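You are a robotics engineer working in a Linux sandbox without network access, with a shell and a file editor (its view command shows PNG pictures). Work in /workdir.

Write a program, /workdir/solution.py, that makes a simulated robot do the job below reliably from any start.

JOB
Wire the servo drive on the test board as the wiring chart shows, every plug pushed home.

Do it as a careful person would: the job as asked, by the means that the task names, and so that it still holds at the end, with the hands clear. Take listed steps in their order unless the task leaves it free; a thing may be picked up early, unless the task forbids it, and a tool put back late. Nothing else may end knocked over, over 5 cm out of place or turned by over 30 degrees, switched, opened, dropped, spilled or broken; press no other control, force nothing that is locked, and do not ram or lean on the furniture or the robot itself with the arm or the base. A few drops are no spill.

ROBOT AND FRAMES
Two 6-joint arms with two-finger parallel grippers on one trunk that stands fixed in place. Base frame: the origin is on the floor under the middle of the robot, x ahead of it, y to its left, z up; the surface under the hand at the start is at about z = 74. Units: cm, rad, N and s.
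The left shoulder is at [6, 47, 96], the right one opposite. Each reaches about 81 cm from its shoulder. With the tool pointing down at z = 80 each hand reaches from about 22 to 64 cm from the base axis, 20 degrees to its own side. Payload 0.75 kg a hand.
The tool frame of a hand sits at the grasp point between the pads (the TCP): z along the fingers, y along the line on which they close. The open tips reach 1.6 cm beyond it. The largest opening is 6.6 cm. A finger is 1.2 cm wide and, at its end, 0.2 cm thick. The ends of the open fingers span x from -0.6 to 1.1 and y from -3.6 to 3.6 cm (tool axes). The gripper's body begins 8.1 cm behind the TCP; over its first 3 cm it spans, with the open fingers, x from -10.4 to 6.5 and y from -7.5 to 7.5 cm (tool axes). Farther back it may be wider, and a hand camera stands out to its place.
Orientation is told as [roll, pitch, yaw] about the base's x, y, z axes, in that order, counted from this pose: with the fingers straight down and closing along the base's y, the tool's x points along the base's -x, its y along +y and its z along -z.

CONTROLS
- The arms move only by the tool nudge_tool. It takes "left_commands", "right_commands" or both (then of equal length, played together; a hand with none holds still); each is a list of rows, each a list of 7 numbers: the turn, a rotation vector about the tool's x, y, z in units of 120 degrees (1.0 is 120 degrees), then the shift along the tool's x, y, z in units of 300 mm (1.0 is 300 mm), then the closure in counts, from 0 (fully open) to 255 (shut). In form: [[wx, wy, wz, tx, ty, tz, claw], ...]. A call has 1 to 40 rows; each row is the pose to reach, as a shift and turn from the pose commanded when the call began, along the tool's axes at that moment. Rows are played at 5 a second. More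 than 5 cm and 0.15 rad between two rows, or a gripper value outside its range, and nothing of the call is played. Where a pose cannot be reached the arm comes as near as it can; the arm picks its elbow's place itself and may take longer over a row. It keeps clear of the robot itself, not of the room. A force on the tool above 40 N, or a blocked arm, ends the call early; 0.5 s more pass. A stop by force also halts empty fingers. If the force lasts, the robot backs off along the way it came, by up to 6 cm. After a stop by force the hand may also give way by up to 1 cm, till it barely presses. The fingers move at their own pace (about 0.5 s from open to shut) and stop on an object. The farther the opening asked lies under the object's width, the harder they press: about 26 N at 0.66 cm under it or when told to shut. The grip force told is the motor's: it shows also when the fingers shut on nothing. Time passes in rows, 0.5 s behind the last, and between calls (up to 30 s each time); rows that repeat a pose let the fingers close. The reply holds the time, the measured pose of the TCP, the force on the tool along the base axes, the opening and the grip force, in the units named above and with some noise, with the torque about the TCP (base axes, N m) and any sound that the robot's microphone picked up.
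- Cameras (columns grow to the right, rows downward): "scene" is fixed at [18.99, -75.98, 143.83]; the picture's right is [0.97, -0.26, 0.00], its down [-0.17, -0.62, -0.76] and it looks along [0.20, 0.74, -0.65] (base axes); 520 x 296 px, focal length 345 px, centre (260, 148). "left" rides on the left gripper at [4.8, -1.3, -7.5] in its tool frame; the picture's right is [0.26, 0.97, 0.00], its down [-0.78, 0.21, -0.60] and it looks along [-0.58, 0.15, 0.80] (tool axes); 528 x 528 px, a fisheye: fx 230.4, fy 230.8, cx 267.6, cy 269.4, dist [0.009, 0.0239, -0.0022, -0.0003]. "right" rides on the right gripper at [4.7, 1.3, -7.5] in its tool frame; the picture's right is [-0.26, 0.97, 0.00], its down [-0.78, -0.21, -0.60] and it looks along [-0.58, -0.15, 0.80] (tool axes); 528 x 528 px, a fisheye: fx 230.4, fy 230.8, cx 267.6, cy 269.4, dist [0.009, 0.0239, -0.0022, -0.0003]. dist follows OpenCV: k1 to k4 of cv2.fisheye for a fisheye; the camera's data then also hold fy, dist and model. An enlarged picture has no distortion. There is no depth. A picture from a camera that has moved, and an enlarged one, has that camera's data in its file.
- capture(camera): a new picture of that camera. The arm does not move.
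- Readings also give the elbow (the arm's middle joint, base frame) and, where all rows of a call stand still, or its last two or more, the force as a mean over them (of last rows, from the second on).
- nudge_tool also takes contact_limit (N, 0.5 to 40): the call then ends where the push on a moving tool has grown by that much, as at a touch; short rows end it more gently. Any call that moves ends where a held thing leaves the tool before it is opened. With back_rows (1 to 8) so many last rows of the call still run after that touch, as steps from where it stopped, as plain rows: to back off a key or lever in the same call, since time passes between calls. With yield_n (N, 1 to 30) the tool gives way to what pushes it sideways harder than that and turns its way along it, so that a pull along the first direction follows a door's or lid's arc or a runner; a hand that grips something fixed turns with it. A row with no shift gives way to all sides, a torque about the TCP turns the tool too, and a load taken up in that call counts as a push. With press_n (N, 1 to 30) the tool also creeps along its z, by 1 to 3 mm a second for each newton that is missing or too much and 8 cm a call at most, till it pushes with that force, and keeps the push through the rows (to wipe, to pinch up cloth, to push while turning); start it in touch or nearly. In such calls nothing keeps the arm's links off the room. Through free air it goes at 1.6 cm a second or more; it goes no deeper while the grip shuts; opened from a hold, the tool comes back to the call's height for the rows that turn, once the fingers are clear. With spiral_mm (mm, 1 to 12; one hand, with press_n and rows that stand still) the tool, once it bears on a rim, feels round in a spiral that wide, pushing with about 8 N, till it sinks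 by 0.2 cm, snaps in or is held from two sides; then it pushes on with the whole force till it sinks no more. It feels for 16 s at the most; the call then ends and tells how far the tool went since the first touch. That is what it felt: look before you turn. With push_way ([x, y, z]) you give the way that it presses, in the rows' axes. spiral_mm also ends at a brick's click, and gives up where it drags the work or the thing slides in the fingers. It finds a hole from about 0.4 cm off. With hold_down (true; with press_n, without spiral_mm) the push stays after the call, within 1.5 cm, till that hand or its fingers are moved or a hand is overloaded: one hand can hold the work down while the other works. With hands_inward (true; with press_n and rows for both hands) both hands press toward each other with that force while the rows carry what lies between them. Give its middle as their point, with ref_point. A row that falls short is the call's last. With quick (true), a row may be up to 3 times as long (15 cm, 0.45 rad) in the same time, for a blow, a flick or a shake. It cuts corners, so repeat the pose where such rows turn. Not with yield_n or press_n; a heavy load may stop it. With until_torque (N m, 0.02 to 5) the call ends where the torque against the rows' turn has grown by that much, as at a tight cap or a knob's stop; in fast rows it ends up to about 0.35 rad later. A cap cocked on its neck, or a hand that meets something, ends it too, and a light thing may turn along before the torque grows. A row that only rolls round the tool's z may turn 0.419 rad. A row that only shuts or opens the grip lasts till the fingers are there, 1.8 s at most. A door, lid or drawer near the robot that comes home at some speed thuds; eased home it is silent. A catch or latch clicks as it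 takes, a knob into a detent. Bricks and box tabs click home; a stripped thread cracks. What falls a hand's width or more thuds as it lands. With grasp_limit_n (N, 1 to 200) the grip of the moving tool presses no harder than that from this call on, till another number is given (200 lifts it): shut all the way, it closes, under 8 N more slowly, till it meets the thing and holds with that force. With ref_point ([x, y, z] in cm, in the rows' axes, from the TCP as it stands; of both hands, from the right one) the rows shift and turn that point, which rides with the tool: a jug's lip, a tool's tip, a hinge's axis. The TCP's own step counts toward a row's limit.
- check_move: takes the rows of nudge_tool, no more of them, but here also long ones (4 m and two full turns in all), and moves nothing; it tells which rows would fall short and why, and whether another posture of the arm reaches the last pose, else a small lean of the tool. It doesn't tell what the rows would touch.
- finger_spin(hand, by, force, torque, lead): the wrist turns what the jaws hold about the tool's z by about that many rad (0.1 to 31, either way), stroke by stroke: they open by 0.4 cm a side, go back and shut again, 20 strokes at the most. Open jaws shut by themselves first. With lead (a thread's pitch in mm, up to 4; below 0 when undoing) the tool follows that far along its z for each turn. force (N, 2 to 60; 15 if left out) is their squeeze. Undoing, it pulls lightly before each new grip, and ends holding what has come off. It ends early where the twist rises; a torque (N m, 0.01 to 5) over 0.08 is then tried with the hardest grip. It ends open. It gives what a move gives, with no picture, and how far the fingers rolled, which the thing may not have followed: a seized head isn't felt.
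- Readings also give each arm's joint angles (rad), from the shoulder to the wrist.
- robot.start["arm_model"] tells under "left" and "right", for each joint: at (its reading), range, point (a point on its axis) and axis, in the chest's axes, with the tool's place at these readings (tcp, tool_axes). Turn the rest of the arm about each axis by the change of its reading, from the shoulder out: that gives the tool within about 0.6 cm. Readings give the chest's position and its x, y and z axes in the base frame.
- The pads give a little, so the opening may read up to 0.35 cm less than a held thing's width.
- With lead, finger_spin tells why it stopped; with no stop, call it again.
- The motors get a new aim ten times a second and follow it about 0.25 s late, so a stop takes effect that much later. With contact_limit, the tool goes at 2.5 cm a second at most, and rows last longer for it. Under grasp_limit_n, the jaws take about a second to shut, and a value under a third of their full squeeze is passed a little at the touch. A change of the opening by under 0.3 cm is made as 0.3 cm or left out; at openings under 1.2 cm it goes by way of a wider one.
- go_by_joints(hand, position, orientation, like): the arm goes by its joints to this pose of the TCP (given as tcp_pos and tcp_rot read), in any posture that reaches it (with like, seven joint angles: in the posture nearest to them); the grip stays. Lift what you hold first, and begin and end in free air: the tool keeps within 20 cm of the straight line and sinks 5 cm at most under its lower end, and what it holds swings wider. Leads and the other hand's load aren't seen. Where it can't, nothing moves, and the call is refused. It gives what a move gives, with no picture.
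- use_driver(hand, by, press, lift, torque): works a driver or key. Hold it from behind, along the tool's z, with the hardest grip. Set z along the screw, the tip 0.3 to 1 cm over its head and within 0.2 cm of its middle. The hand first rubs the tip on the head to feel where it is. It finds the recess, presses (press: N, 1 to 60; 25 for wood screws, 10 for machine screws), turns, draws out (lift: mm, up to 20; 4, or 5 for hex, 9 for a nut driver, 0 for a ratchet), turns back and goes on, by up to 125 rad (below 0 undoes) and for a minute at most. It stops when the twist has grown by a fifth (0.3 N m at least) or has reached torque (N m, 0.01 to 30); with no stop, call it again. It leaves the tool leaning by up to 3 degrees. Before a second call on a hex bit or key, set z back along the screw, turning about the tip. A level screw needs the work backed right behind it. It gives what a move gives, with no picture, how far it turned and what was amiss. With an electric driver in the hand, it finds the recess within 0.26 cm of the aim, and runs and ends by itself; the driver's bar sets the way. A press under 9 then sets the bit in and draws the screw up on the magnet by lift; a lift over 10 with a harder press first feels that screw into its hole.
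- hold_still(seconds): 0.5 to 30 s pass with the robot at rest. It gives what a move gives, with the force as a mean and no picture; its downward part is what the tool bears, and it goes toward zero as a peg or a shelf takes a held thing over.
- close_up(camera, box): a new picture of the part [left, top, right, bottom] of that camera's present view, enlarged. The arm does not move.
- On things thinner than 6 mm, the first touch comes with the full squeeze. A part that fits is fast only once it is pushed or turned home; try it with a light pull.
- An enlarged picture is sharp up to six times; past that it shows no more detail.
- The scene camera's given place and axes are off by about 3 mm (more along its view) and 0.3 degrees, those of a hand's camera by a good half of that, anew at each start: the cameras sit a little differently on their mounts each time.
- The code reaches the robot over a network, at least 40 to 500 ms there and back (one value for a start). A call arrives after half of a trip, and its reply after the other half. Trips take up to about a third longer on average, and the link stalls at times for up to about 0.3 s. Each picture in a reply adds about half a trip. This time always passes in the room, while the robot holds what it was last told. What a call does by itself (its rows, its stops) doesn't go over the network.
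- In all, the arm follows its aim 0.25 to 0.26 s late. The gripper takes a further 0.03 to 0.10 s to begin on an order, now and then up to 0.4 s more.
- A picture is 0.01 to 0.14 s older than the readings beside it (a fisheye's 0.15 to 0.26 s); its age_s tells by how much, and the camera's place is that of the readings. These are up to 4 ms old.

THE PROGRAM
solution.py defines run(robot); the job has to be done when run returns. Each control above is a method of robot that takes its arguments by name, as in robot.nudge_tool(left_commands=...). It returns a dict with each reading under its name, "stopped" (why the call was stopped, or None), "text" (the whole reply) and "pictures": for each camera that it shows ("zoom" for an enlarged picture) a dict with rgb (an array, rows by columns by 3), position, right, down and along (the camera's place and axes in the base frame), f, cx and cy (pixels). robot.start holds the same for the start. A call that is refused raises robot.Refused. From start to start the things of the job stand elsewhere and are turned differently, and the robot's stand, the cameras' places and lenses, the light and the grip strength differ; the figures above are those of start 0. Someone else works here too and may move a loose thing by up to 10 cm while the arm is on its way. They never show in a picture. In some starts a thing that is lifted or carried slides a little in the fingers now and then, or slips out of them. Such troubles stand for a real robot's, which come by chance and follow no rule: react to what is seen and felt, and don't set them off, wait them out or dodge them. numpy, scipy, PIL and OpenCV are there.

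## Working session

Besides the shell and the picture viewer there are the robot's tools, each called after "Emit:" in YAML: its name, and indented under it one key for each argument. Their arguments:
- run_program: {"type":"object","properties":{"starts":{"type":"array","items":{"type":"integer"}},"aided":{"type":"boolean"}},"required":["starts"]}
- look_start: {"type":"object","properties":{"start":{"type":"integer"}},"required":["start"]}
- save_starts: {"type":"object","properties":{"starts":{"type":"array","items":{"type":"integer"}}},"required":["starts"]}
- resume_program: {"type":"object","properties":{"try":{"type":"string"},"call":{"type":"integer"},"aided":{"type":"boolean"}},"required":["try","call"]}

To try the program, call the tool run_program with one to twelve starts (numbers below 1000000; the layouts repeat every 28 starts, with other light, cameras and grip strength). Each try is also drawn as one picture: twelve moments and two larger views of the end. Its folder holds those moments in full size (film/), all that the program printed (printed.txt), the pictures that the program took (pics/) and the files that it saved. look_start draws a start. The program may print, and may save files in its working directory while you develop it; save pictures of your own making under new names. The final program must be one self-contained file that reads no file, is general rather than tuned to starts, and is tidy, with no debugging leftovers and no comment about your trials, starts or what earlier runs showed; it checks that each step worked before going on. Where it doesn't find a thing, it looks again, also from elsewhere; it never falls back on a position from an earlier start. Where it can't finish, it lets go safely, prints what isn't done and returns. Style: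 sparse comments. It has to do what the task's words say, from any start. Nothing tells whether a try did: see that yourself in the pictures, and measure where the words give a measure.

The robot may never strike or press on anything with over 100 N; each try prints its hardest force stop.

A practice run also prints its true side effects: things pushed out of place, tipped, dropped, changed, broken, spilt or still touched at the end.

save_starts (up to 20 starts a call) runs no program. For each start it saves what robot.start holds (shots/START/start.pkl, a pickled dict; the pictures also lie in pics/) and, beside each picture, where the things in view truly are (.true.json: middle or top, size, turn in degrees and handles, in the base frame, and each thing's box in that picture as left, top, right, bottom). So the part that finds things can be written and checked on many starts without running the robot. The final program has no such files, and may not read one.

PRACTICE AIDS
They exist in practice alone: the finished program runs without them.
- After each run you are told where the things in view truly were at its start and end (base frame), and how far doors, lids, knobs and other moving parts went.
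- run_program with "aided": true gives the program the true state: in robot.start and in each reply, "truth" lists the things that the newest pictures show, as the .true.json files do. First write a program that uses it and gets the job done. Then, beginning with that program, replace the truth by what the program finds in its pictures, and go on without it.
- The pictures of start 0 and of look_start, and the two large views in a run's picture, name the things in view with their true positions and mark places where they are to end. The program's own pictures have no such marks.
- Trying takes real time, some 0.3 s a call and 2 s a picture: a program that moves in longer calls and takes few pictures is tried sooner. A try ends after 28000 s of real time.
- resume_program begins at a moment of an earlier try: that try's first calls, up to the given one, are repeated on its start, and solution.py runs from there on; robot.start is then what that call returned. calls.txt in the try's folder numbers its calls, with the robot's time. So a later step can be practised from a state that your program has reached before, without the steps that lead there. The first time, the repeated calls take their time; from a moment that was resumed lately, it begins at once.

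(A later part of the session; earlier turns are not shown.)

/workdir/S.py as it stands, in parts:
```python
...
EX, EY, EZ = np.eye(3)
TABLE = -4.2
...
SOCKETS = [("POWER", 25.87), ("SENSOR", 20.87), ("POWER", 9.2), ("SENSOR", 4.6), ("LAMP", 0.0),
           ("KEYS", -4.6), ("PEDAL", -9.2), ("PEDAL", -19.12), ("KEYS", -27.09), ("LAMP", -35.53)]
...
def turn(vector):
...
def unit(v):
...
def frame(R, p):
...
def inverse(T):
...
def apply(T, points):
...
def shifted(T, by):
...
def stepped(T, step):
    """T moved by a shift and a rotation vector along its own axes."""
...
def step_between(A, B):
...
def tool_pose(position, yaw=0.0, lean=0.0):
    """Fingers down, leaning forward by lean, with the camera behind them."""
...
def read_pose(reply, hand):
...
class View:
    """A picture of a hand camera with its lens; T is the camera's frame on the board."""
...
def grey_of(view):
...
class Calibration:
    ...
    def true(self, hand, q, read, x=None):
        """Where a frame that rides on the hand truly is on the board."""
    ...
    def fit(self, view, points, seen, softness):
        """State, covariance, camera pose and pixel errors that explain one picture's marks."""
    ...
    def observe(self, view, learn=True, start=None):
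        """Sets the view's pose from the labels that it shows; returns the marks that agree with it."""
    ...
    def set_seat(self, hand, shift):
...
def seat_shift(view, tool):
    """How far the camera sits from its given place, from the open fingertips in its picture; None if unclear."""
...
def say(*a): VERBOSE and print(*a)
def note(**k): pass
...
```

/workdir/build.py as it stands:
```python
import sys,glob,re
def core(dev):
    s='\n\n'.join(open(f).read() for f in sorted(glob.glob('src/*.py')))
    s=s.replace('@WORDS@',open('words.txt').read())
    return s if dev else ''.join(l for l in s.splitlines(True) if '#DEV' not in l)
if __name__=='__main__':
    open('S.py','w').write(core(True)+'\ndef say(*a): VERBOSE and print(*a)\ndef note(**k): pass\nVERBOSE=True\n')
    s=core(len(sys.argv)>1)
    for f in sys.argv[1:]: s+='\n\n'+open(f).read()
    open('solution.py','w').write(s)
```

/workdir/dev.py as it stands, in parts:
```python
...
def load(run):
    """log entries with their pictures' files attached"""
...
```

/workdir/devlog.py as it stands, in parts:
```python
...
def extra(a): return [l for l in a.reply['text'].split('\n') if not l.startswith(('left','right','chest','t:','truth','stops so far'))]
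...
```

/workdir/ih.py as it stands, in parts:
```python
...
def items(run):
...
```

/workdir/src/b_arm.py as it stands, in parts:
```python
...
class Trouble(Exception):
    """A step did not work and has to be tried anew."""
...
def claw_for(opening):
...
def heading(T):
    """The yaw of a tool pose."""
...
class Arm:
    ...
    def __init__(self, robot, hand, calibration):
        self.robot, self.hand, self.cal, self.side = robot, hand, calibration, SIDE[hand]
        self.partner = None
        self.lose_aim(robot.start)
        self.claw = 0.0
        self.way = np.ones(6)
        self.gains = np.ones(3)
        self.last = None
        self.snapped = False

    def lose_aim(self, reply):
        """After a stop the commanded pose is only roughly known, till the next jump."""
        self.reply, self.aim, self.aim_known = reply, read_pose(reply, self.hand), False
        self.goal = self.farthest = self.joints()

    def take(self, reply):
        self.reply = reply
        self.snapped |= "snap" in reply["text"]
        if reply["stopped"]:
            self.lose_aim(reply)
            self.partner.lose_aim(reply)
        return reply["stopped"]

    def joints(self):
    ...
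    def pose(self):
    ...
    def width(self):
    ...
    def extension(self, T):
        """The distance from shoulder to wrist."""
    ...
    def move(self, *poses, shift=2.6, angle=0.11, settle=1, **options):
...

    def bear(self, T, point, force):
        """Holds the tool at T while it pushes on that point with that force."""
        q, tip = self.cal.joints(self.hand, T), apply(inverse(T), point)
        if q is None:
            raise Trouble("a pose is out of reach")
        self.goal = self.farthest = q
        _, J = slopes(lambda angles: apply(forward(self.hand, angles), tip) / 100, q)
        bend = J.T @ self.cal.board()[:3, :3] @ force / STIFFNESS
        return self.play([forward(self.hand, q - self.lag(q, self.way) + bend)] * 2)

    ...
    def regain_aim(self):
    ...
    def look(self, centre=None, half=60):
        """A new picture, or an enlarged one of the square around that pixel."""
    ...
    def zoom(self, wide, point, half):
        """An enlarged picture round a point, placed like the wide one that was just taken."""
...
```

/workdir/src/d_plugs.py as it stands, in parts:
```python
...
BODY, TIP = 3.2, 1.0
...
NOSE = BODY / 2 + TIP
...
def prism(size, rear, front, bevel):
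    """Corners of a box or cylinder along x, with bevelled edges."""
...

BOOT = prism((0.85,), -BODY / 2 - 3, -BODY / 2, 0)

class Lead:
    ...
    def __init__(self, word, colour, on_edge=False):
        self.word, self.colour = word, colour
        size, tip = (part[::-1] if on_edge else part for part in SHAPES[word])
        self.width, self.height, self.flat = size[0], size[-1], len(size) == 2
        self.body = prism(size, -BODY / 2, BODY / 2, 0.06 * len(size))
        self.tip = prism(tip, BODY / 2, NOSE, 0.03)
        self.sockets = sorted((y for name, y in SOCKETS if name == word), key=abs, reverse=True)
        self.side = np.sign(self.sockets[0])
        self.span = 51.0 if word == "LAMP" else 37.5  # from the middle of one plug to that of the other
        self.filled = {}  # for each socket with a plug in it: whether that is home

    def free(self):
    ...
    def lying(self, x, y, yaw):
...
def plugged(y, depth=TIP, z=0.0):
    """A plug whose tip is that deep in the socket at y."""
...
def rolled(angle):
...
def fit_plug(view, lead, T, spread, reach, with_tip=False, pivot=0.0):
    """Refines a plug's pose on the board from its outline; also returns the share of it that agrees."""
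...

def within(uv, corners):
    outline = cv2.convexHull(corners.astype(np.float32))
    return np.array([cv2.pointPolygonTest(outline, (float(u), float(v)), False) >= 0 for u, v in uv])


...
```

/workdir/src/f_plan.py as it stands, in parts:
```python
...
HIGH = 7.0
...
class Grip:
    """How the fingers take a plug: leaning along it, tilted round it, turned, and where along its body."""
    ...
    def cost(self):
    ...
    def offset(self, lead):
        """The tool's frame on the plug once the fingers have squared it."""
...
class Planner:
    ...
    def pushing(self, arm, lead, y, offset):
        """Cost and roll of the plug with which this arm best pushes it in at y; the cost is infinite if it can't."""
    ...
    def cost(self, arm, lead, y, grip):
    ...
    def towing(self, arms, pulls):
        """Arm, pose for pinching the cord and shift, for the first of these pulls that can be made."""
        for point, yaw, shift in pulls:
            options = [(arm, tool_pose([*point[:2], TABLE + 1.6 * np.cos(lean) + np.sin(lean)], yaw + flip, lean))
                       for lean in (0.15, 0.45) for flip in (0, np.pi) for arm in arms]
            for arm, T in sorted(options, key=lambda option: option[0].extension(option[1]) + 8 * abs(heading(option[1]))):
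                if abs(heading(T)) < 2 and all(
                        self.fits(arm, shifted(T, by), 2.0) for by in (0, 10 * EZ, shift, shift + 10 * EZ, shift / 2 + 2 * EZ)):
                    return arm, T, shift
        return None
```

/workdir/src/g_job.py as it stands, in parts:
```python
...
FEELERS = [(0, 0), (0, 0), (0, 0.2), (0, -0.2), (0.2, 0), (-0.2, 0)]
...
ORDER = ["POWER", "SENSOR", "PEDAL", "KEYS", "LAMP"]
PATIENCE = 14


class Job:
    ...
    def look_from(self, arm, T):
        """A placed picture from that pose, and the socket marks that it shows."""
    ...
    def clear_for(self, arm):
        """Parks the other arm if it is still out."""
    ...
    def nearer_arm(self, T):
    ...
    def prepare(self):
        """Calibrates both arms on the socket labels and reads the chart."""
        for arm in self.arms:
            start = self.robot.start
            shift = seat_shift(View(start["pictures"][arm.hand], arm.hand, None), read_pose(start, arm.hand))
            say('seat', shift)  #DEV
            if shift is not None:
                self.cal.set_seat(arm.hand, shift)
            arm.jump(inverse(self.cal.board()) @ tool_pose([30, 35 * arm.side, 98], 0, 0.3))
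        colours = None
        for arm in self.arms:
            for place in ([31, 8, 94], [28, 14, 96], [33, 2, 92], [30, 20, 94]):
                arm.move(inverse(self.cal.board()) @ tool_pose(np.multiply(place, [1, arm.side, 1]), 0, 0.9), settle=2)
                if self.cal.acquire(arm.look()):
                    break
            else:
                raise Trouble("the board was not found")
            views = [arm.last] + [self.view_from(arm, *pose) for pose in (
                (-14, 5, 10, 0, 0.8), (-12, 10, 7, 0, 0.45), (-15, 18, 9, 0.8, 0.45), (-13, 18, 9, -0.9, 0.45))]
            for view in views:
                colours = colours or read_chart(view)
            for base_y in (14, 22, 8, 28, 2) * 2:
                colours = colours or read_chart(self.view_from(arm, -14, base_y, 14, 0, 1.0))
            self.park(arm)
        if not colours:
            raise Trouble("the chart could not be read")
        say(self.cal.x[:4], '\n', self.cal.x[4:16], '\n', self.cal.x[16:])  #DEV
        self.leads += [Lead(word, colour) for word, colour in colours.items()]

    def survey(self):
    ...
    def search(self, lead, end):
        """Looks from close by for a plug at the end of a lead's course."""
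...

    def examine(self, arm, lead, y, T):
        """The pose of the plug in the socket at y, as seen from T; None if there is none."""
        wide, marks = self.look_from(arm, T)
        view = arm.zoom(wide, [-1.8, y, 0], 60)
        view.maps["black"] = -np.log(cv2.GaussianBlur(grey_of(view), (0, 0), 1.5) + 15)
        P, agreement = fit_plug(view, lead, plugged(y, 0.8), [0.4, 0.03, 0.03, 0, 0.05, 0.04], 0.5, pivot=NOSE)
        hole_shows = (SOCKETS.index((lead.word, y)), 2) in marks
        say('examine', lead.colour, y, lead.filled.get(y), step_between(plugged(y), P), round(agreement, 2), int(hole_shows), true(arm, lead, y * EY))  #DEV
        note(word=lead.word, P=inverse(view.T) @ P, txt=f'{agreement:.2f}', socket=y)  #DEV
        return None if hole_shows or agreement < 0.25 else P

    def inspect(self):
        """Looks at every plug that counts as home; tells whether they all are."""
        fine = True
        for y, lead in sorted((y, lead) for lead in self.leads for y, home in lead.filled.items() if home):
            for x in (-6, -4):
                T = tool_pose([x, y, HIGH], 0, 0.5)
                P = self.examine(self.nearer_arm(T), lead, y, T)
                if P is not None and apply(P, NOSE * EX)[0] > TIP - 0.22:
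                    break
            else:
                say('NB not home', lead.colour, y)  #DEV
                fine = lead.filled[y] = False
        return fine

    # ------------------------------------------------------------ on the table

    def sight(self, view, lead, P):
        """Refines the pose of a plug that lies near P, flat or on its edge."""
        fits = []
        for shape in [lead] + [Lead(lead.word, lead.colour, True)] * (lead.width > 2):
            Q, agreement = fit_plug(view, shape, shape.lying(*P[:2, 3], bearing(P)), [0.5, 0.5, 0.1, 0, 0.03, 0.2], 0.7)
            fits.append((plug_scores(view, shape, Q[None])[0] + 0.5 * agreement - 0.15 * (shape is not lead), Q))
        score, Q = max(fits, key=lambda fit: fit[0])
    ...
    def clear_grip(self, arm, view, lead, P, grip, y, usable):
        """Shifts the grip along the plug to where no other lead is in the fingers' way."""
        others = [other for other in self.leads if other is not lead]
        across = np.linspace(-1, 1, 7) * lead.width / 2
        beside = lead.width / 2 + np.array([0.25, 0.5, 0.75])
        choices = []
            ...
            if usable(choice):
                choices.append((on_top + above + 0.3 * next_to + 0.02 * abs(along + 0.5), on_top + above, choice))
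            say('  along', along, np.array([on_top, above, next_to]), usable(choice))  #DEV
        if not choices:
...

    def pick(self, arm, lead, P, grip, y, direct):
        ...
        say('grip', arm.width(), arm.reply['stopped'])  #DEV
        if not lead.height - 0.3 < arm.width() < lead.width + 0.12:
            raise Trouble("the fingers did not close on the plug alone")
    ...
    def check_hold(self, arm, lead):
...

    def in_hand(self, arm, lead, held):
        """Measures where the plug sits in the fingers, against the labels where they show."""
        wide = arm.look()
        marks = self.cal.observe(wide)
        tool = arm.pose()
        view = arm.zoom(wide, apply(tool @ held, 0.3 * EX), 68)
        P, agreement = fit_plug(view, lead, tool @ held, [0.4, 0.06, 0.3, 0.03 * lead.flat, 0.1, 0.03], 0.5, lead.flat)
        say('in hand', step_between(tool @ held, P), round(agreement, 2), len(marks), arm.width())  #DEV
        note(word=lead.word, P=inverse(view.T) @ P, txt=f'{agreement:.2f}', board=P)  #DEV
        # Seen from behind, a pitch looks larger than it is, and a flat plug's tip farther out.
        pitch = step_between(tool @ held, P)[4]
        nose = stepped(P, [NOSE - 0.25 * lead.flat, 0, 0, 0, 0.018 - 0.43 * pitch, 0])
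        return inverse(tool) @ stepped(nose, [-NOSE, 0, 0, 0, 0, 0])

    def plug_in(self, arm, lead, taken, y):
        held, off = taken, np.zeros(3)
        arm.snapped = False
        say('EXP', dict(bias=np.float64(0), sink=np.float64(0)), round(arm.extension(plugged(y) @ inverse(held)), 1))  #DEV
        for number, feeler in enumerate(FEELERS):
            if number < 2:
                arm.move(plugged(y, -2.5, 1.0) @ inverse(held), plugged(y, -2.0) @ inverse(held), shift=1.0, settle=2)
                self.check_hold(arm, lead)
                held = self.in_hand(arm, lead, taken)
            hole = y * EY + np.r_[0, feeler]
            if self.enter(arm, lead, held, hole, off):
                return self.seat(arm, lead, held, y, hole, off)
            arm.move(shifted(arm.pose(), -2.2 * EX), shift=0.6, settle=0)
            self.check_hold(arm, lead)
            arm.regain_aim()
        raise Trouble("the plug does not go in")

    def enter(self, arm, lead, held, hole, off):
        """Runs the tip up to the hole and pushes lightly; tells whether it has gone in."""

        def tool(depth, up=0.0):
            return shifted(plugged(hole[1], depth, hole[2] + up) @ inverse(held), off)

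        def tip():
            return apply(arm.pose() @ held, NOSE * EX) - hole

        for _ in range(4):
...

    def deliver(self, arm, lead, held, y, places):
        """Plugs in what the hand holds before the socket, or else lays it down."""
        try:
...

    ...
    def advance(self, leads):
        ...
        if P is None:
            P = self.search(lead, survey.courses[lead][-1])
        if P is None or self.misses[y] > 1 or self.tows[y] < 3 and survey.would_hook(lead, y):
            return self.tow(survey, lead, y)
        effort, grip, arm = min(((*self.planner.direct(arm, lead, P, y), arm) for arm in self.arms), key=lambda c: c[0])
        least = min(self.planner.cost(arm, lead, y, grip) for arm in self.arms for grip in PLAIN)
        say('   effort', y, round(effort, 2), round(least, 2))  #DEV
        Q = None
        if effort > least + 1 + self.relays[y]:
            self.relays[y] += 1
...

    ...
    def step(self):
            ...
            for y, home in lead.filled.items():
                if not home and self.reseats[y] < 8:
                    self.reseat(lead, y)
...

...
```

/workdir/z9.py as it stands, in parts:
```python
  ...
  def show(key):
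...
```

View /workdir/v/a.png

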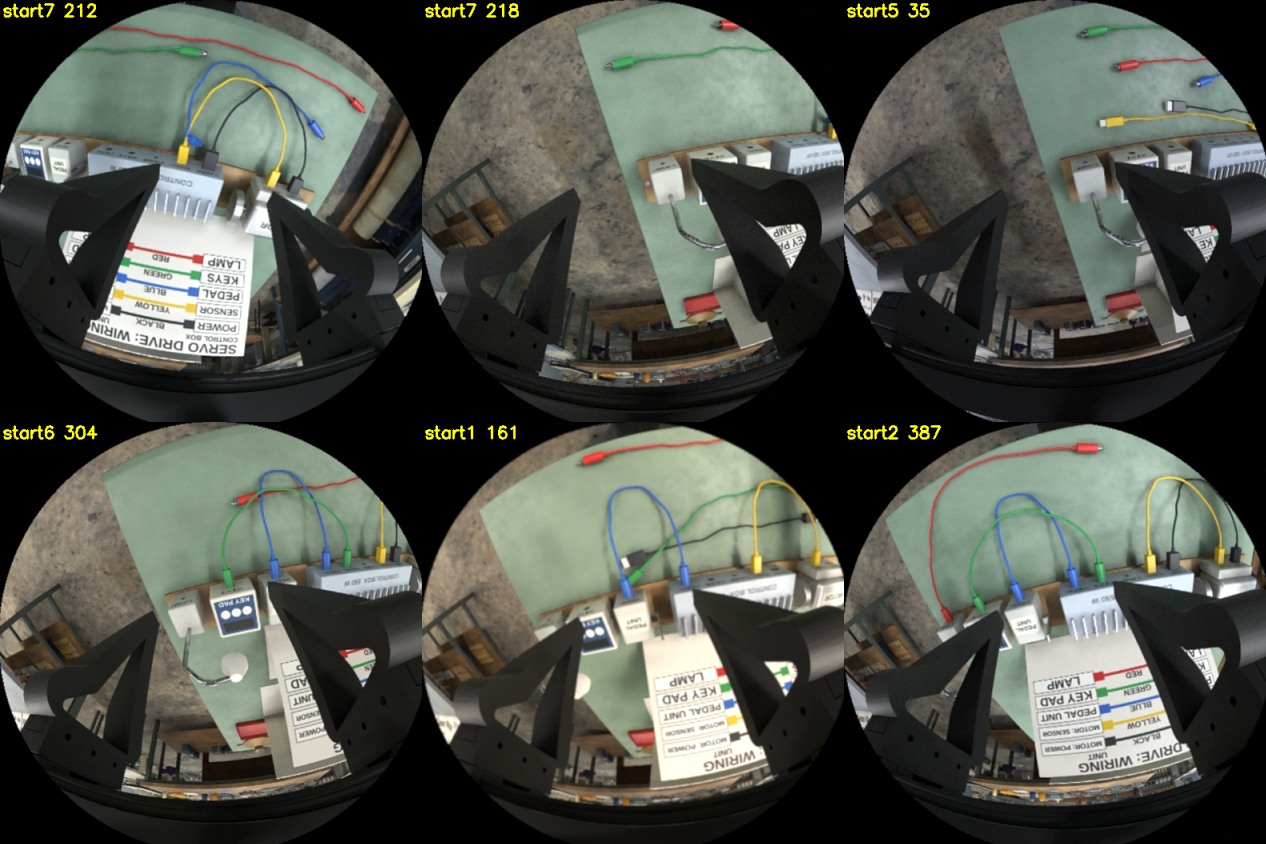

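```bash
cd /workdir && cp -r src src_022 && python3 - <<'E'
def sub(p,*pairs):
    s=open(p).read()
    for a,b in pairs:
        assert s.count(a)==1,(p,a,s.count(a))
        s=s.replace(a,b)
    open(p,'w').write(s)
open('ed.py','w').write('''def sub(p,*pairs):
    s=open(p).read()
    for a,b in pairs:
        assert s.count(a)==1,(p,a,s.count(a))
        s=s.replace(a,b)
    open(p,'w').write(s)
def block(p,a,b,new):
    s=open(p).read();i=s.index(a);j=s.index(b,i);open(p,'w').write(s[:i]+new+s[j:])
''')
from ed import block
sub('src/d_plugs.py',
('''BOOT = prism(''','''def rounded_box(size, radius):
    ways = unit(np.array([way for way in np.ndindex(3, 3, 3) if max(way) == 2]))
    corner = np.array(size) / 2 - radius * (1 - ways)
    return np.concatenate([corner * (2 * np.array(signs) - 1) for signs in np.ndindex(2, 2, 2)])


BOOT = prism('''),
('''prism(size, -BODY / 2, BODY / 2, 0.06 * len(size))''','''rounded_box((BODY, *size), 0.25) if self.flat else prism(size, -BODY / 2, BODY / 2, 0.06)'''),
('''def within(uv''','''def best_fit(view, lead, starts, *arguments, **options):
    """The fit that agrees best, of those from several starting poses; the first has a slight edge."""
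    fits = [fit_plug(view, lead, T, *arguments, **options) for T in starts]
    return max(fits, key=lambda fit: fit[1] + 0.02 * (fit is fits[0]))


def within(uv'''))
sub('src/b_arm.py',
('''        self.last = None
        self.snapped = False
''','''        self.last = None
        self.snapped = self.popped = False
        self.off, self.drag = np.zeros(3), np.zeros(3)
        view, tool = View(robot.start["pictures"][hand], hand, None), read_pose(robot.start, hand)
        shift = seat_shift(view, tool)
        self.mount = None if shift is None else inverse(tool) @ stepped(view.read, np.r_[shift, 0, 0, 0])
        if shift is not None:
            calibration.set_seat(hand, shift)
'''.replace('''        self.off, self.drag = np.zeros(3), np.zeros(3)
''','')),
('''        self.snapped |= "snap" in reply["text"]
''','''        self.snapped |= "snap" in reply["text"]
        self.popped |= " pop" in reply["text"]
'''))
sub('src/f_plan.py',
('''            options = [(arm, tool_pose([*point[:2], TABLE + 1.6 * np.cos(lean) + np.sin(lean)], yaw + flip, lean))
                       for lean in (0.15, 0.45) for flip in (0, np.pi) for arm in arms]
            for arm, T in sorted(options, key=lambda option: option[0].extension(option[1]) + 8 * abs(heading(option[1]))):
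''','''            poses = [frame(turn(EZ * (yaw + flip)), [*point[:2], TABLE]) @ rolled(tilt)
                     @ tool_pose([0, 0, 1.6 * np.cos(lean) + np.sin(lean) + abs(tilt) / 2], 0, lean)
                     for lean in (0.15, 0.45) for flip in (0, np.pi) for tilt in (0, 0.22, -0.22)]
            options = [(arm.extension(T) + 8 * abs(heading(T)) + 100 * abs(T[2, 1]), arm, T) for T in poses for arm in arms]
            for _, arm, T in sorted(options, key=lambda option: option[0]):
'''))
p='src/g_job.py'
sub(p,
('''            start = self.robot.start
            shift = seat_shift(View(start["pictures"][arm.hand], arm.hand, None), read_pose(start, arm.hand))
            say('seat', shift)  #DEV
            if shift is not None:
                self.cal.set_seat(arm.hand, shift)
''',''),
('''PATIENCE = 14
''','''PUSHES = [12, 15, 18, 21, 24, 27, 37]
PATIENCE = 14
'''),
('''choices.append((on_top + above + 0.3 * next_to + 0.02 * abs(along + 0.5), on_top + above, choice))''',
 '''choices.append((on_top + above + 0.3 * next_to + 0.02 * abs(along + 0.5),
                                on_top + above + max(next_to - 0.2, 0), choice))'''),
('''arm.width() < lead.width + 0.12:''','''arm.width() < lead.width + 0.03 + lead.flat * abs(grip.tilt):'''),
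('''if not home and self.reseats[y] < 8:''','''if not home and self.reseats[y] < PATIENCE:'''),
('''            P = self.search(lead, survey.courses[lead][-1])
''','''            P = self.search(lead, survey.courses[lead][-1])
        if P is None:
            for at in lead.free():
                if any(self.depths(lead, at)):
                    say('NB found in socket', lead.colour, at)  #DEV
                    lead.filled[at] = False
                    return
'''))
block(p,'    def examine(','    # ------------------------------------------------------------ on the table','''    def examine(self, arm, lead, y, T):
        """Depth and pitch of the plug in the socket at y, as seen from T; zeros if there is none."""
        wide, marks = self.look_from(arm, T)
        view = arm.zoom(wide, [-1.8, y, 0], 60)
        view.maps["black"] = -3 * np.log(cv2.GaussianBlur(grey_of(view), (0, 0), 1.5) + 15)
        P, agreement = best_fit(view, lead, [plugged(y), plugged(y, 0.5)], [0.4, 0.03, 0.03, 0, 0.05, 0.04], 0.3, pivot=NOSE)
        hole_shows = (SOCKETS.index((lead.word, y)), 2) in marks
        say('examine', lead.colour, y, lead.filled.get(y), step_between(plugged(y), P), round(agreement, 2), int(hole_shows), true(arm, lead, y * EY))  #DEV
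        note(word=lead.word, P=inverse(view.T) @ P, txt=f'{agreement:.2f}', socket=y)  #DEV
        if hole_shows or agreement < 0.3:
            return 0.0, 0.0
        # The outline looks a little small, which puts the plug too far in and its rear too low.
        return max(apply(P, NOSE * EX)[0] - 0.13, 0.1), step_between(plugged(y), P)[4] + 0.025

    def depths(self, lead, y):
        """How deep a plug sits in the socket at y, as seen from one place after another."""
        for x in (-4, -6, -5):
            T = tool_pose([x, y, HIGH], 0, 0.5)
            yield self.examine(self.nearer_arm(T), lead, y, T)[0]

    def inspect(self):
        """Looks at every plug that counts as home, more strictly if one was heard to pop; tells whether they all are."""
        least = TIP - (0.17 if any(arm.popped for arm in self.arms) else 0.55)
        fine = True
        for y, lead in sorted((y, lead) for lead in self.leads for y, home in lead.filled.items() if home):
            if not any(depth > least for depth in self.depths(lead, y)):
                say('NB not home', lead.colour, y)  #DEV
                fine = lead.filled[y] = False
        for arm in self.arms:
            arm.popped = False
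        return fine

''')
block(p,'    def in_hand(','    def deliver(','''    def in_hand(self, arm, lead, held):
        """Measures where the plug sits in the fingers, against the labels where they show."""
        wide = arm.look()
        self.cal.observe(wide)
        tool = arm.pose()
        expected = (tool if arm.mount is None else wide.T @ inverse(arm.mount)) @ held
        view = arm.zoom(wide, apply(expected, 0.3 * EX), 68)
        starts = [stepped(expected, [0, 0, up, 0, pitch, 0]) for up, pitch in ((0, 0), (0, 0.11), (0.3, -0.11))]
        P, _ = best_fit(view, lead, starts, [0.4, 0.06, 0.3, 0.03 * lead.flat, 0.1, 0.03], 0.4, lead.flat)
        say('in hand', step_between(expected, P), round(_, 2), 0, arm.width())  #DEV
        note(word=lead.word, P=inverse(view.T) @ P, txt=f'{_:.2f}', board=P, held=held)  #DEV
        # Seen from behind, a pitch looks larger than it is, and the tip higher and farther out.
        nose = stepped(P, [NOSE - 0.07, 0, 0, 0, 0.016 - 0.1 * step_between(expected, P)[4], 0])
        return inverse(tool) @ stepped(nose, [-NOSE, 0, 0, 0, 0, 0])

    def plug_in(self, arm, lead, taken, y):
        held = taken
        arm.snapped, arm.off = False, np.zeros(3)
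        say('EXP', round(arm.extension(plugged(y) @ inverse(held)), 1))  #DEV
        for number, feeler in enumerate(FEELERS):
            if number < 2:
                arm.move(plugged(y, -2.5, 1.0) @ inverse(held), plugged(y, -2.0) @ inverse(held), shift=1.0, settle=2)
                self.check_hold(arm, lead)
                held = self.in_hand(arm, lead, taken)
            hole = y * EY + np.r_[0, feeler]
            if self.enter(arm, lead, held, hole):
                return self.seat(arm, lead, held, y, hole)
            arm.move(shifted(arm.pose(), -2.2 * EX), shift=0.6, settle=0)
            self.check_hold(arm, lead)
            arm.regain_aim()
        raise Trouble("the plug does not go in")

    def enter(self, arm, lead, held, hole):
        """Runs the tip up to the hole and pushes lightly; tells whether it has gone in."""

        def tool(depth, up=0.0):
            return plugged(hole[1], depth, hole[2] + up) @ inverse(held)

        def depth():
            return apply(arm.pose() @ held, NOSE * EX)[0]

        tip = lambda: apply(arm.pose() @ held, NOSE * EX) - hole  #DEV
        arm.tell = lambda: say('  run', tip(), true(arm, lead, hole))  #DEV
        arm.run_up(tool(-2.5, 1.0), tool(-1.5), tool(-0.45))
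        arm.move(shifted(tool(0.1), arm.off), shift=0.3)
        say('  in', tip(), true(arm, lead, hole))  #DEV
        for force, least in ((4, -1), (8, 0.0), (12, 0.1), (15, 0.25)):
            stopped = arm.bear(tool(0.2), hole, force * EX)
            say(f'  E{force}', tip(), np.round(arm.push()), true(arm, lead, hole), extra(arm) or '')  #DEV
            if stopped or not least < depth() < 0.3:
                break
        say('enter', force, round(depth(), 2))  #DEV
        return arm.snapped or depth() > 0.25

    def drive(self, arm, lead, held, hole, forces):
        """Pushes or pulls a plug in its socket with these forces in turn, straight and without side force."""
        aside, up = 0.0, 0.0
        for force in forces:
            nose, middle = apply(arm.pose() @ held, [NOSE * EX, -0.5 * EX]) - hole
            if arm.snapped or not arm.aim_known or not 0 < nose[0] < TIP + 0.6:
                break
            aside = np.clip(aside - 0.4 * arm.push()[1] * (force > PUSHES[0]), -6, 6)
            up = np.clip(up - 0.6 * middle[2], -0.4, 0.4)
            P = plugged(hole[1] + np.clip(middle[1], -0.2, 0.2), nose[0], hole[2] + up)
            arm.bear(P @ inverse(held), hole, force * EX + aside * EY)
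            say(f'  F{force}', *(apply(arm.pose() @ held, [NOSE * EX, -0.5 * EX]) - hole), np.round(arm.push()), true(arm, lead, hole), round(aside), str(extra(arm) or '')[:40])  #DEV
            used = force  #DEV
        say('push', locals().get('used', 0), round(apply(arm.pose() @ held, NOSE * EX)[0], 2), 'SNAP' * arm.snapped)  #DEV
        if arm.aim_known:
            arm.bear(arm.pose(), hole, 0 * EX)
        return apply(arm.pose() @ held, NOSE * EX)[0]

    def seat(self, arm, lead, held, y, hole):
        """Pushes ever harder till the plug snaps home; then lets go."""
        lead.filled[y] = False
        self.drive(arm, lead, held, hole, PUSHES)
        here = arm.pose()
        arm.grip(lead.width + 1.3)
        arm.move(shifted(here, 2 * EZ - 0.3 * EX), shifted(here, HIGH * EZ - 2 * EX), settle=0)
        lead.filled[y] = arm.snapped

    def reseat(self, lead, y):
        """Takes hold of a plug that stands proud of its socket and pushes it home, or at times plugs it in anew."""
        self.reseats[y] += 1
        choices = [(self.planner.cost(arm, lead, y, grip) + 0.4 * self.chance.random(), arm, grip)
                   for arm in self.arms for grip in (Grip(lean) for lean in (0.4, 0.5, 0.6, 0.72))]
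        _, arm, grip = min(choices, key=lambda choice: choice[0])
        say('PLAN', lead.colour, y, arm.hand, [round(v, 2) for v in vars(grip).values()], 'direct RESEAT')  #DEV
        held = inverse(rolled(self.planner.pushing(arm, lead, y, grip.offset(lead))[1]) @ grip.offset(lead))
        self.clear_for(arm)
        arm.claw, arm.snapped, arm.off = claw_for(lead.width + 1.3), False, np.zeros(3)
        depth, pitch = self.examine(arm, lead, y, plugged(y, -1.0, 4.0) @ inverse(held))
        if not depth:
            del lead.filled[y]
            return
        T = frame(turn(EY * pitch), [depth, y, 0]) @ plugged(0, 0) @ inverse(held)
        arm.tell = lambda: say('  run', (arm.pose() - T)[:3, 3], true(arm, lead, y * EY))  #DEV
        arm.run_up(shifted(T, 1.5 * EZ - 0.8 * EX), shifted(T, -0.8 * EX), T)
        arm.grip(0)
        say('grip', arm.width(), arm.reply['stopped'], true(arm, lead, y * EY))  #DEV
        arm.move(shifted(plugged(y, depth) @ inverse(held), arm.off))
        if self.reseats[y] % 3 == 0 and self.drive(arm, lead, held, y * EY, -np.array(PUSHES) - 8) <= 0:
            say('NB pulled out')  #DEV
            del lead.filled[y]
            arm.move(plugged(y, -2.5) @ inverse(held), shift=0.6, settle=0)
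            arm.regain_aim()
            return self.deliver(arm, lead, held, y, [lead.lying(-11, y, 0)])
        self.seat(arm, lead, held, y, y * EY)

''')
sub('src/b_arm.py',
('''        self.snapped = self.popped = False
''','''        self.snapped = self.popped = False
        self.off, self.drag = np.zeros(3), np.zeros(3)
'''),
('''    def bear(self, T, point, force):
        """Holds the tool at T while it pushes on that point with that force."""
        q, tip = self.cal.joints(self.hand, T), apply(inverse(T), point)
''','''    def run_up(self, *poses):
        """Repeats a short way till it ends on the spot; notes the offset that this takes, and the joints' drag."""
        for _ in range(4):
            self.move(*(shifted(T, self.off) for T in poses), shift=0.7)
            self.tell()  #DEV
            miss = (self.pose() - poses[-1])[:3, 3]
            if np.abs(miss[1:]).max() < 0.08 and abs(miss[0]) < 0.12:
                break
            self.off = np.clip(self.off - miss * (1 if np.abs(miss).max() > 0.15 else 0.5), -1, [0.25, 1, 1])
        self.drag = self.force()

    def push(self):
        """The force with which the tool pushes after a run-up."""
        return self.drag - self.force()

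    def bear(self, T, point, force):
        """After a run-up, holds the tool at T while it pushes on that point with that force."""
        q, tip = self.cal.joints(self.hand, shifted(T, self.off)), apply(inverse(T), point)
'''))
E
grep -n "heard" runs/022_start0/o.txt | head -1; python3 - <<'E'
import pickle
log=[x for x in pickle.load(open('/workdir/runs/022_start0/log.pkl','rb')) if x[0]!='note']
print([l for l in log[555][2]['text'].split('\n') if 'pop' in l], [k for k in log[555][2]])
print(log[4][0],list(log[4][2]),log[4][2]['text'][:200])
E
```

```text
30:  F21 [ 0.86  0.07 -0.06] [ 0.06 -0.03] [-28.  -0.  -3.] T[0.67 0.66 0.02] 1 88 ['heard: snap']
['heard: pop'] ['stopped', 'text', 't', 'left_tcp_pos', 'left_tcp_rot', 'left_ft_force', 'left_moment', 'left_gripper_width', 'left_gripper_force', 'left_joint angles', 'left_elbow', 'right_tcp_pos', 'right_tcp_rot', 'right_ft_force', 'right_moment', 'right_gripper_width', 'right_gripper_force', 'right_joint angles', 'right_elbow', "left joints allow a turn about the tool's z of", 'chest position', 'chest axes', 'heard', 'stops so far', 'truth', 'pictures']
capture ['stopped', 'text', 'taken', 'truth', 'pictures'] taken
```

```bash
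cd /workdir && python3 build.py devlog.py && python3 -c "import S" && wc -l src/*.py solution.py && cat src/b_arm.py
```

```text
   361 src/a_core.py
   224 src/b_arm.py
    70 src/c_outline.py
   208 src/d_plugs.py
    31 src/e_chart.py
   131 src/f_plan.py
   146 src/f_survey.py
   499 src/g_job.py
  1741 solution.py
  3411 total
# ---------------------------------------------------------------- arms

ROW_SHIFT, ROW_TURN = 4.6, 0.14
JOINT_LOW = np.array([-2.9, -1.7, 0.42, -2.9, 0.09, -2.95])
JOINT_HIGH = np.array([2.9, 1.19, 2.95, 2.9, 2.12, 2.95])
STIFFNESS = np.array([100.0, 250.0, 270.0, 100.0, 230.0, 16.0])
OPEN = 6.6


class Trouble(Exception):
    """A step did not work and has to be tried anew."""


class Entangled(Trouble):
    """Another lead is in the way."""


def claw_for(opening):
    return float(np.clip(255 * (1 - opening / OPEN), 0, 255))


def blend(A, B, share):
    return frame(turn(share * turn_of(B[:3, :3] @ A[:3, :3].T)) @ A[:3, :3], A[:3, 3] + share * (B[:3, 3] - A[:3, 3]))


def heading(T):
    """The yaw of a tool pose."""
    return np.arctan2(-T[0, 1], T[1, 1])


def line(A, B, shift, angle):
    step = step_between(A, B)
    n = int(max(1, np.ceil(np.linalg.norm(step[:3]) / shift), np.ceil(np.linalg.norm(step[3:]) / angle)))
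    return [blend(A, B, k / n) for k in range(1, n + 1)]


class Arm:
    """Moves one arm in the board frame, leading each joint by the lag that its friction causes."""

    def __init__(self, robot, hand, calibration):
        self.robot, self.hand, self.cal, self.side = robot, hand, calibration, SIDE[hand]
        self.partner = None
        self.lose_aim(robot.start)
        self.claw = 0.0
        self.way = np.ones(6)
        self.gains = np.ones(3)
        self.last = None
        self.snapped = self.popped = False
        self.off, self.drag = np.zeros(3), np.zeros(3)
        view, tool = View(robot.start["pictures"][hand], hand, None), read_pose(robot.start, hand)
        shift = seat_shift(view, tool)
        self.mount = None if shift is None else inverse(tool) @ stepped(view.read, np.r_[shift, 0, 0, 0])
        if shift is not None:
            calibration.set_seat(hand, shift)

    def lose_aim(self, reply):
        """After a stop the commanded pose is only roughly known, till the next jump."""
        self.reply, self.aim, self.aim_known = reply, read_pose(reply, self.hand), False
        self.goal = self.farthest = self.joints()

    def take(self, reply):
        self.reply = reply
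        self.snapped |= "snap" in reply["text"]
        self.popped |= " pop" in reply["text"]
        if reply["stopped"]:
            self.lose_aim(reply)
            self.partner.lose_aim(reply)
        return reply["stopped"]

    def joints(self):
        rough, fine = read_joints(self.reply, self.hand), joints_for(self.hand, read_pose(self.reply, self.hand))
        return fine if fine is not None and np.abs(fine - rough).max() < 0.02 else rough

    def pose(self):
        return self.cal.true(self.hand, self.joints(), read_pose(self.reply, self.hand))

    def width(self):
        return self.reply[self.hand + "_gripper_width"]

    def force(self):
        return self.cal.board()[:3, :3].T @ np.array(self.reply[self.hand + "_ft_force"])

    def reaches(self, T, spare=0.0):
        q = self.cal.joints(self.hand, T)
        return q is not None and (q > JOINT_LOW + spare).all() and (q < JOINT_HIGH - spare).all()

    def extension(self, T):
        """The distance from shoulder to wrist."""
        return np.linalg.norm(apply(self.cal.board() @ T, -19.97 * EZ) - [6.0, 47.0 * self.side, 96.0])

    def near(self, P):
        """A quick test that rules out what is far beyond this arm's reach."""
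        return np.linalg.norm(apply(self.cal.board(), P[:3, 3])[:2] - [6.0, 47.0 * self.side]) < 75

    def lag(self, q, way):
        """How far each joint stops from its command after moving up (way 1) or down (way -1)."""
        shoulder, _, wrist, _ = links(self.hand, q)
        lifting = 0.0009 * np.linalg.norm((wrist - shoulder)[:2])
        return np.where(way > 0, [-0.003, 0.003, -0.003, -0.002, -0.003, -0.002],
                        [0.003, lifting, 0.013, 0.004, 0.004, 0.002])

    def play(self, aims, **options):
        """Plays commanded poses of the base frame; returns why the robot stopped early, if it did."""
        poses, last = [], self.aim
        for aim in aims:
            poses += line(last, aim, ROW_SHIFT, ROW_TURN)
            last = aim
        for k in range(0, len(poses), 40):
            steps = [step_between(self.aim, T) for T in poses[k:k + 40]]
            rows = [[*map(float, s[3:] / (2 * np.pi / 3)), *map(float, s[:3] / 30), self.claw] for s in steps]
            if self.take(self.robot.nudge_tool(**{self.hand + "_commands": rows}, **options)):
                return self.reply["stopped"]
            self.aim = poses[k:k + 40][-1]
        return None

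    def command(self, T):
        q = self.cal.joints(self.hand, T)
        if q is None:
            raise Trouble("a pose is out of reach")
        ahead = (q - self.farthest) * self.way
        self.way = np.where(ahead < -0.005, -self.way, self.way)
        self.farthest = np.where((ahead > 0) | (ahead < -0.005), q, self.farthest)
        self.goal = q
        return q - self.lag(q, self.way)

    def move(self, *poses, shift=2.6, angle=0.11, settle=1, **options):
        path, last = [], self.cal.true(self.hand, self.goal, forward(self.hand, self.goal))
        for T in poses:
            path += line(last, T, shift, angle)
            last = T
        return self.play([forward(self.hand, self.command(T)) for T in path + [last] * settle], **options)

    def run_up(self, *poses):
        """Repeats a short way till it ends on the spot; notes the offset that this takes, and the joints' drag."""
        for _ in range(4):
            self.move(*(shifted(T, self.off) for T in poses), shift=0.7)
            self.tell()  #DEV
            miss = (self.pose() - poses[-1])[:3, 3]
            if np.abs(miss[1:]).max() < 0.08 and abs(miss[0]) < 0.12:
                break
            self.off = np.clip(self.off - miss * (1 if np.abs(miss).max() > 0.15 else 0.5), -1, [0.25, 1, 1])
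        self.drag = self.force()

    def push(self):
        """The force with which the tool pushes after a run-up."""
        return self.drag - self.force()

    def bear(self, T, point, force):
        """After a run-up, holds the tool at T while it pushes on that point with that force."""
        q, tip = self.cal.joints(self.hand, shifted(T, self.off)), apply(inverse(T), point)
        if q is None:
            raise Trouble("a pose is out of reach")
        self.goal = self.farthest = q
        _, J = slopes(lambda angles: apply(forward(self.hand, angles), tip) / 100, q)
        bend = J.T @ self.cal.board()[:3, :3] @ force / STIFFNESS
        return self.play([forward(self.hand, q - self.lag(q, self.way) + bend)] * 2)

    def route(self, A, B):
        """Poses from A to B with the wrist on a straight line, turning the way that the joints allow."""
        wrists = [apply(T, -19.97 * EZ) for T in (A, B)]
        short = wrap(heading(B) - heading(A))
        for swing in (short, short - 2 * np.pi * np.sign(short)):
            unturned = frame(turn(-EZ * swing) @ B[:3, :3], B[:3, 3])
            n = int(max(2, abs(swing) / 0.1, np.linalg.norm(wrists[1] - wrists[0]) / 2.5))
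            path = []
            for share in np.arange(n + 1) / n:
                R = turn(EZ * swing * share) @ blend(A, unturned, share)[:3, :3]
                path.append(frame(R, wrists[0] + share * (wrists[1] - wrists[0]) + 19.97 * R[:, 2]))
            joints = [self.cal.joints(self.hand, T) for T in path]
            if all(q is not None for q in joints) and np.abs(np.diff(joints, axis=0)).max() < 1:
                return path[1:]
        raise Trouble("no way to the next pose")

    def travel(self, T, height, **options):
        """Goes to T by way of that height."""
        self.regain_aim()
        here = self.pose()
        A, B = (shifted(P, EZ * max(height - P[2, 3], 0)) for P in (here, T))
        stopped = self.move(A, *self.route(A, B), T, shift=3.5, angle=0.13, **options)
        if stopped:
            raise Entangled(stopped)

    def jump(self, T):
        """Goes by joints to a pose in free air, which also makes the commanded pose known."""
        q = self.cal.joints(self.hand, T)
        if q is None:
            raise Trouble("a pose is out of reach")
        aim = forward(self.hand, q)
        if not self.take(self.robot.go_by_joints(
                hand=self.hand, position=aim[:3, 3].tolist(), like=np.insert(q, 2, 0.0).tolist(),
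                orientation=Rotation.from_matrix(aim[:3, :3] @ DOWN).as_euler("xyz").tolist())):
            self.aim, self.aim_known = aim, True
            self.goal = self.farthest = self.joints()

    def regain_aim(self):
        if not self.aim_known:
            self.jump(shifted(self.pose(), EZ))

    def grip(self, opening, **options):
        self.claw = claw_for(opening)
        return self.play([self.aim] * 2, **options)

    def look(self, centre=None, half=60):
        """A new picture, or an enlarged one of the square around that pixel."""
        if centre is None:
            picture = self.robot.capture(camera=self.hand)["pictures"][self.hand]
        else:
            u, v = (int(c) for c in np.clip(centre, half, 528 - half))
            box = [u - half, v - half, u + half, v + half]
            picture = self.robot.close_up(camera=self.hand, box=box)["pictures"]["zoom"]
        view = View(picture, self.hand, self.joints(), self.width())
        view.T = self.cal.camera(view)
        view.seat = inverse(self.pose()) @ view.T
        gains = table_gains(view) if centre is None else None
        self.gains = self.gains if gains is None else gains
        view.maps = colour_maps(view.rgb, self.gains)
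        self.last = view if centre is None else self.last
        return view

    def zoom(self, wide, point, half):
        """An enlarged picture round a point, placed like the wide one that was just taken."""
        view = self.look(wide.project(point), half)
        view.T = wide.T @ inverse(wide.read) @ view.read
        return view
```

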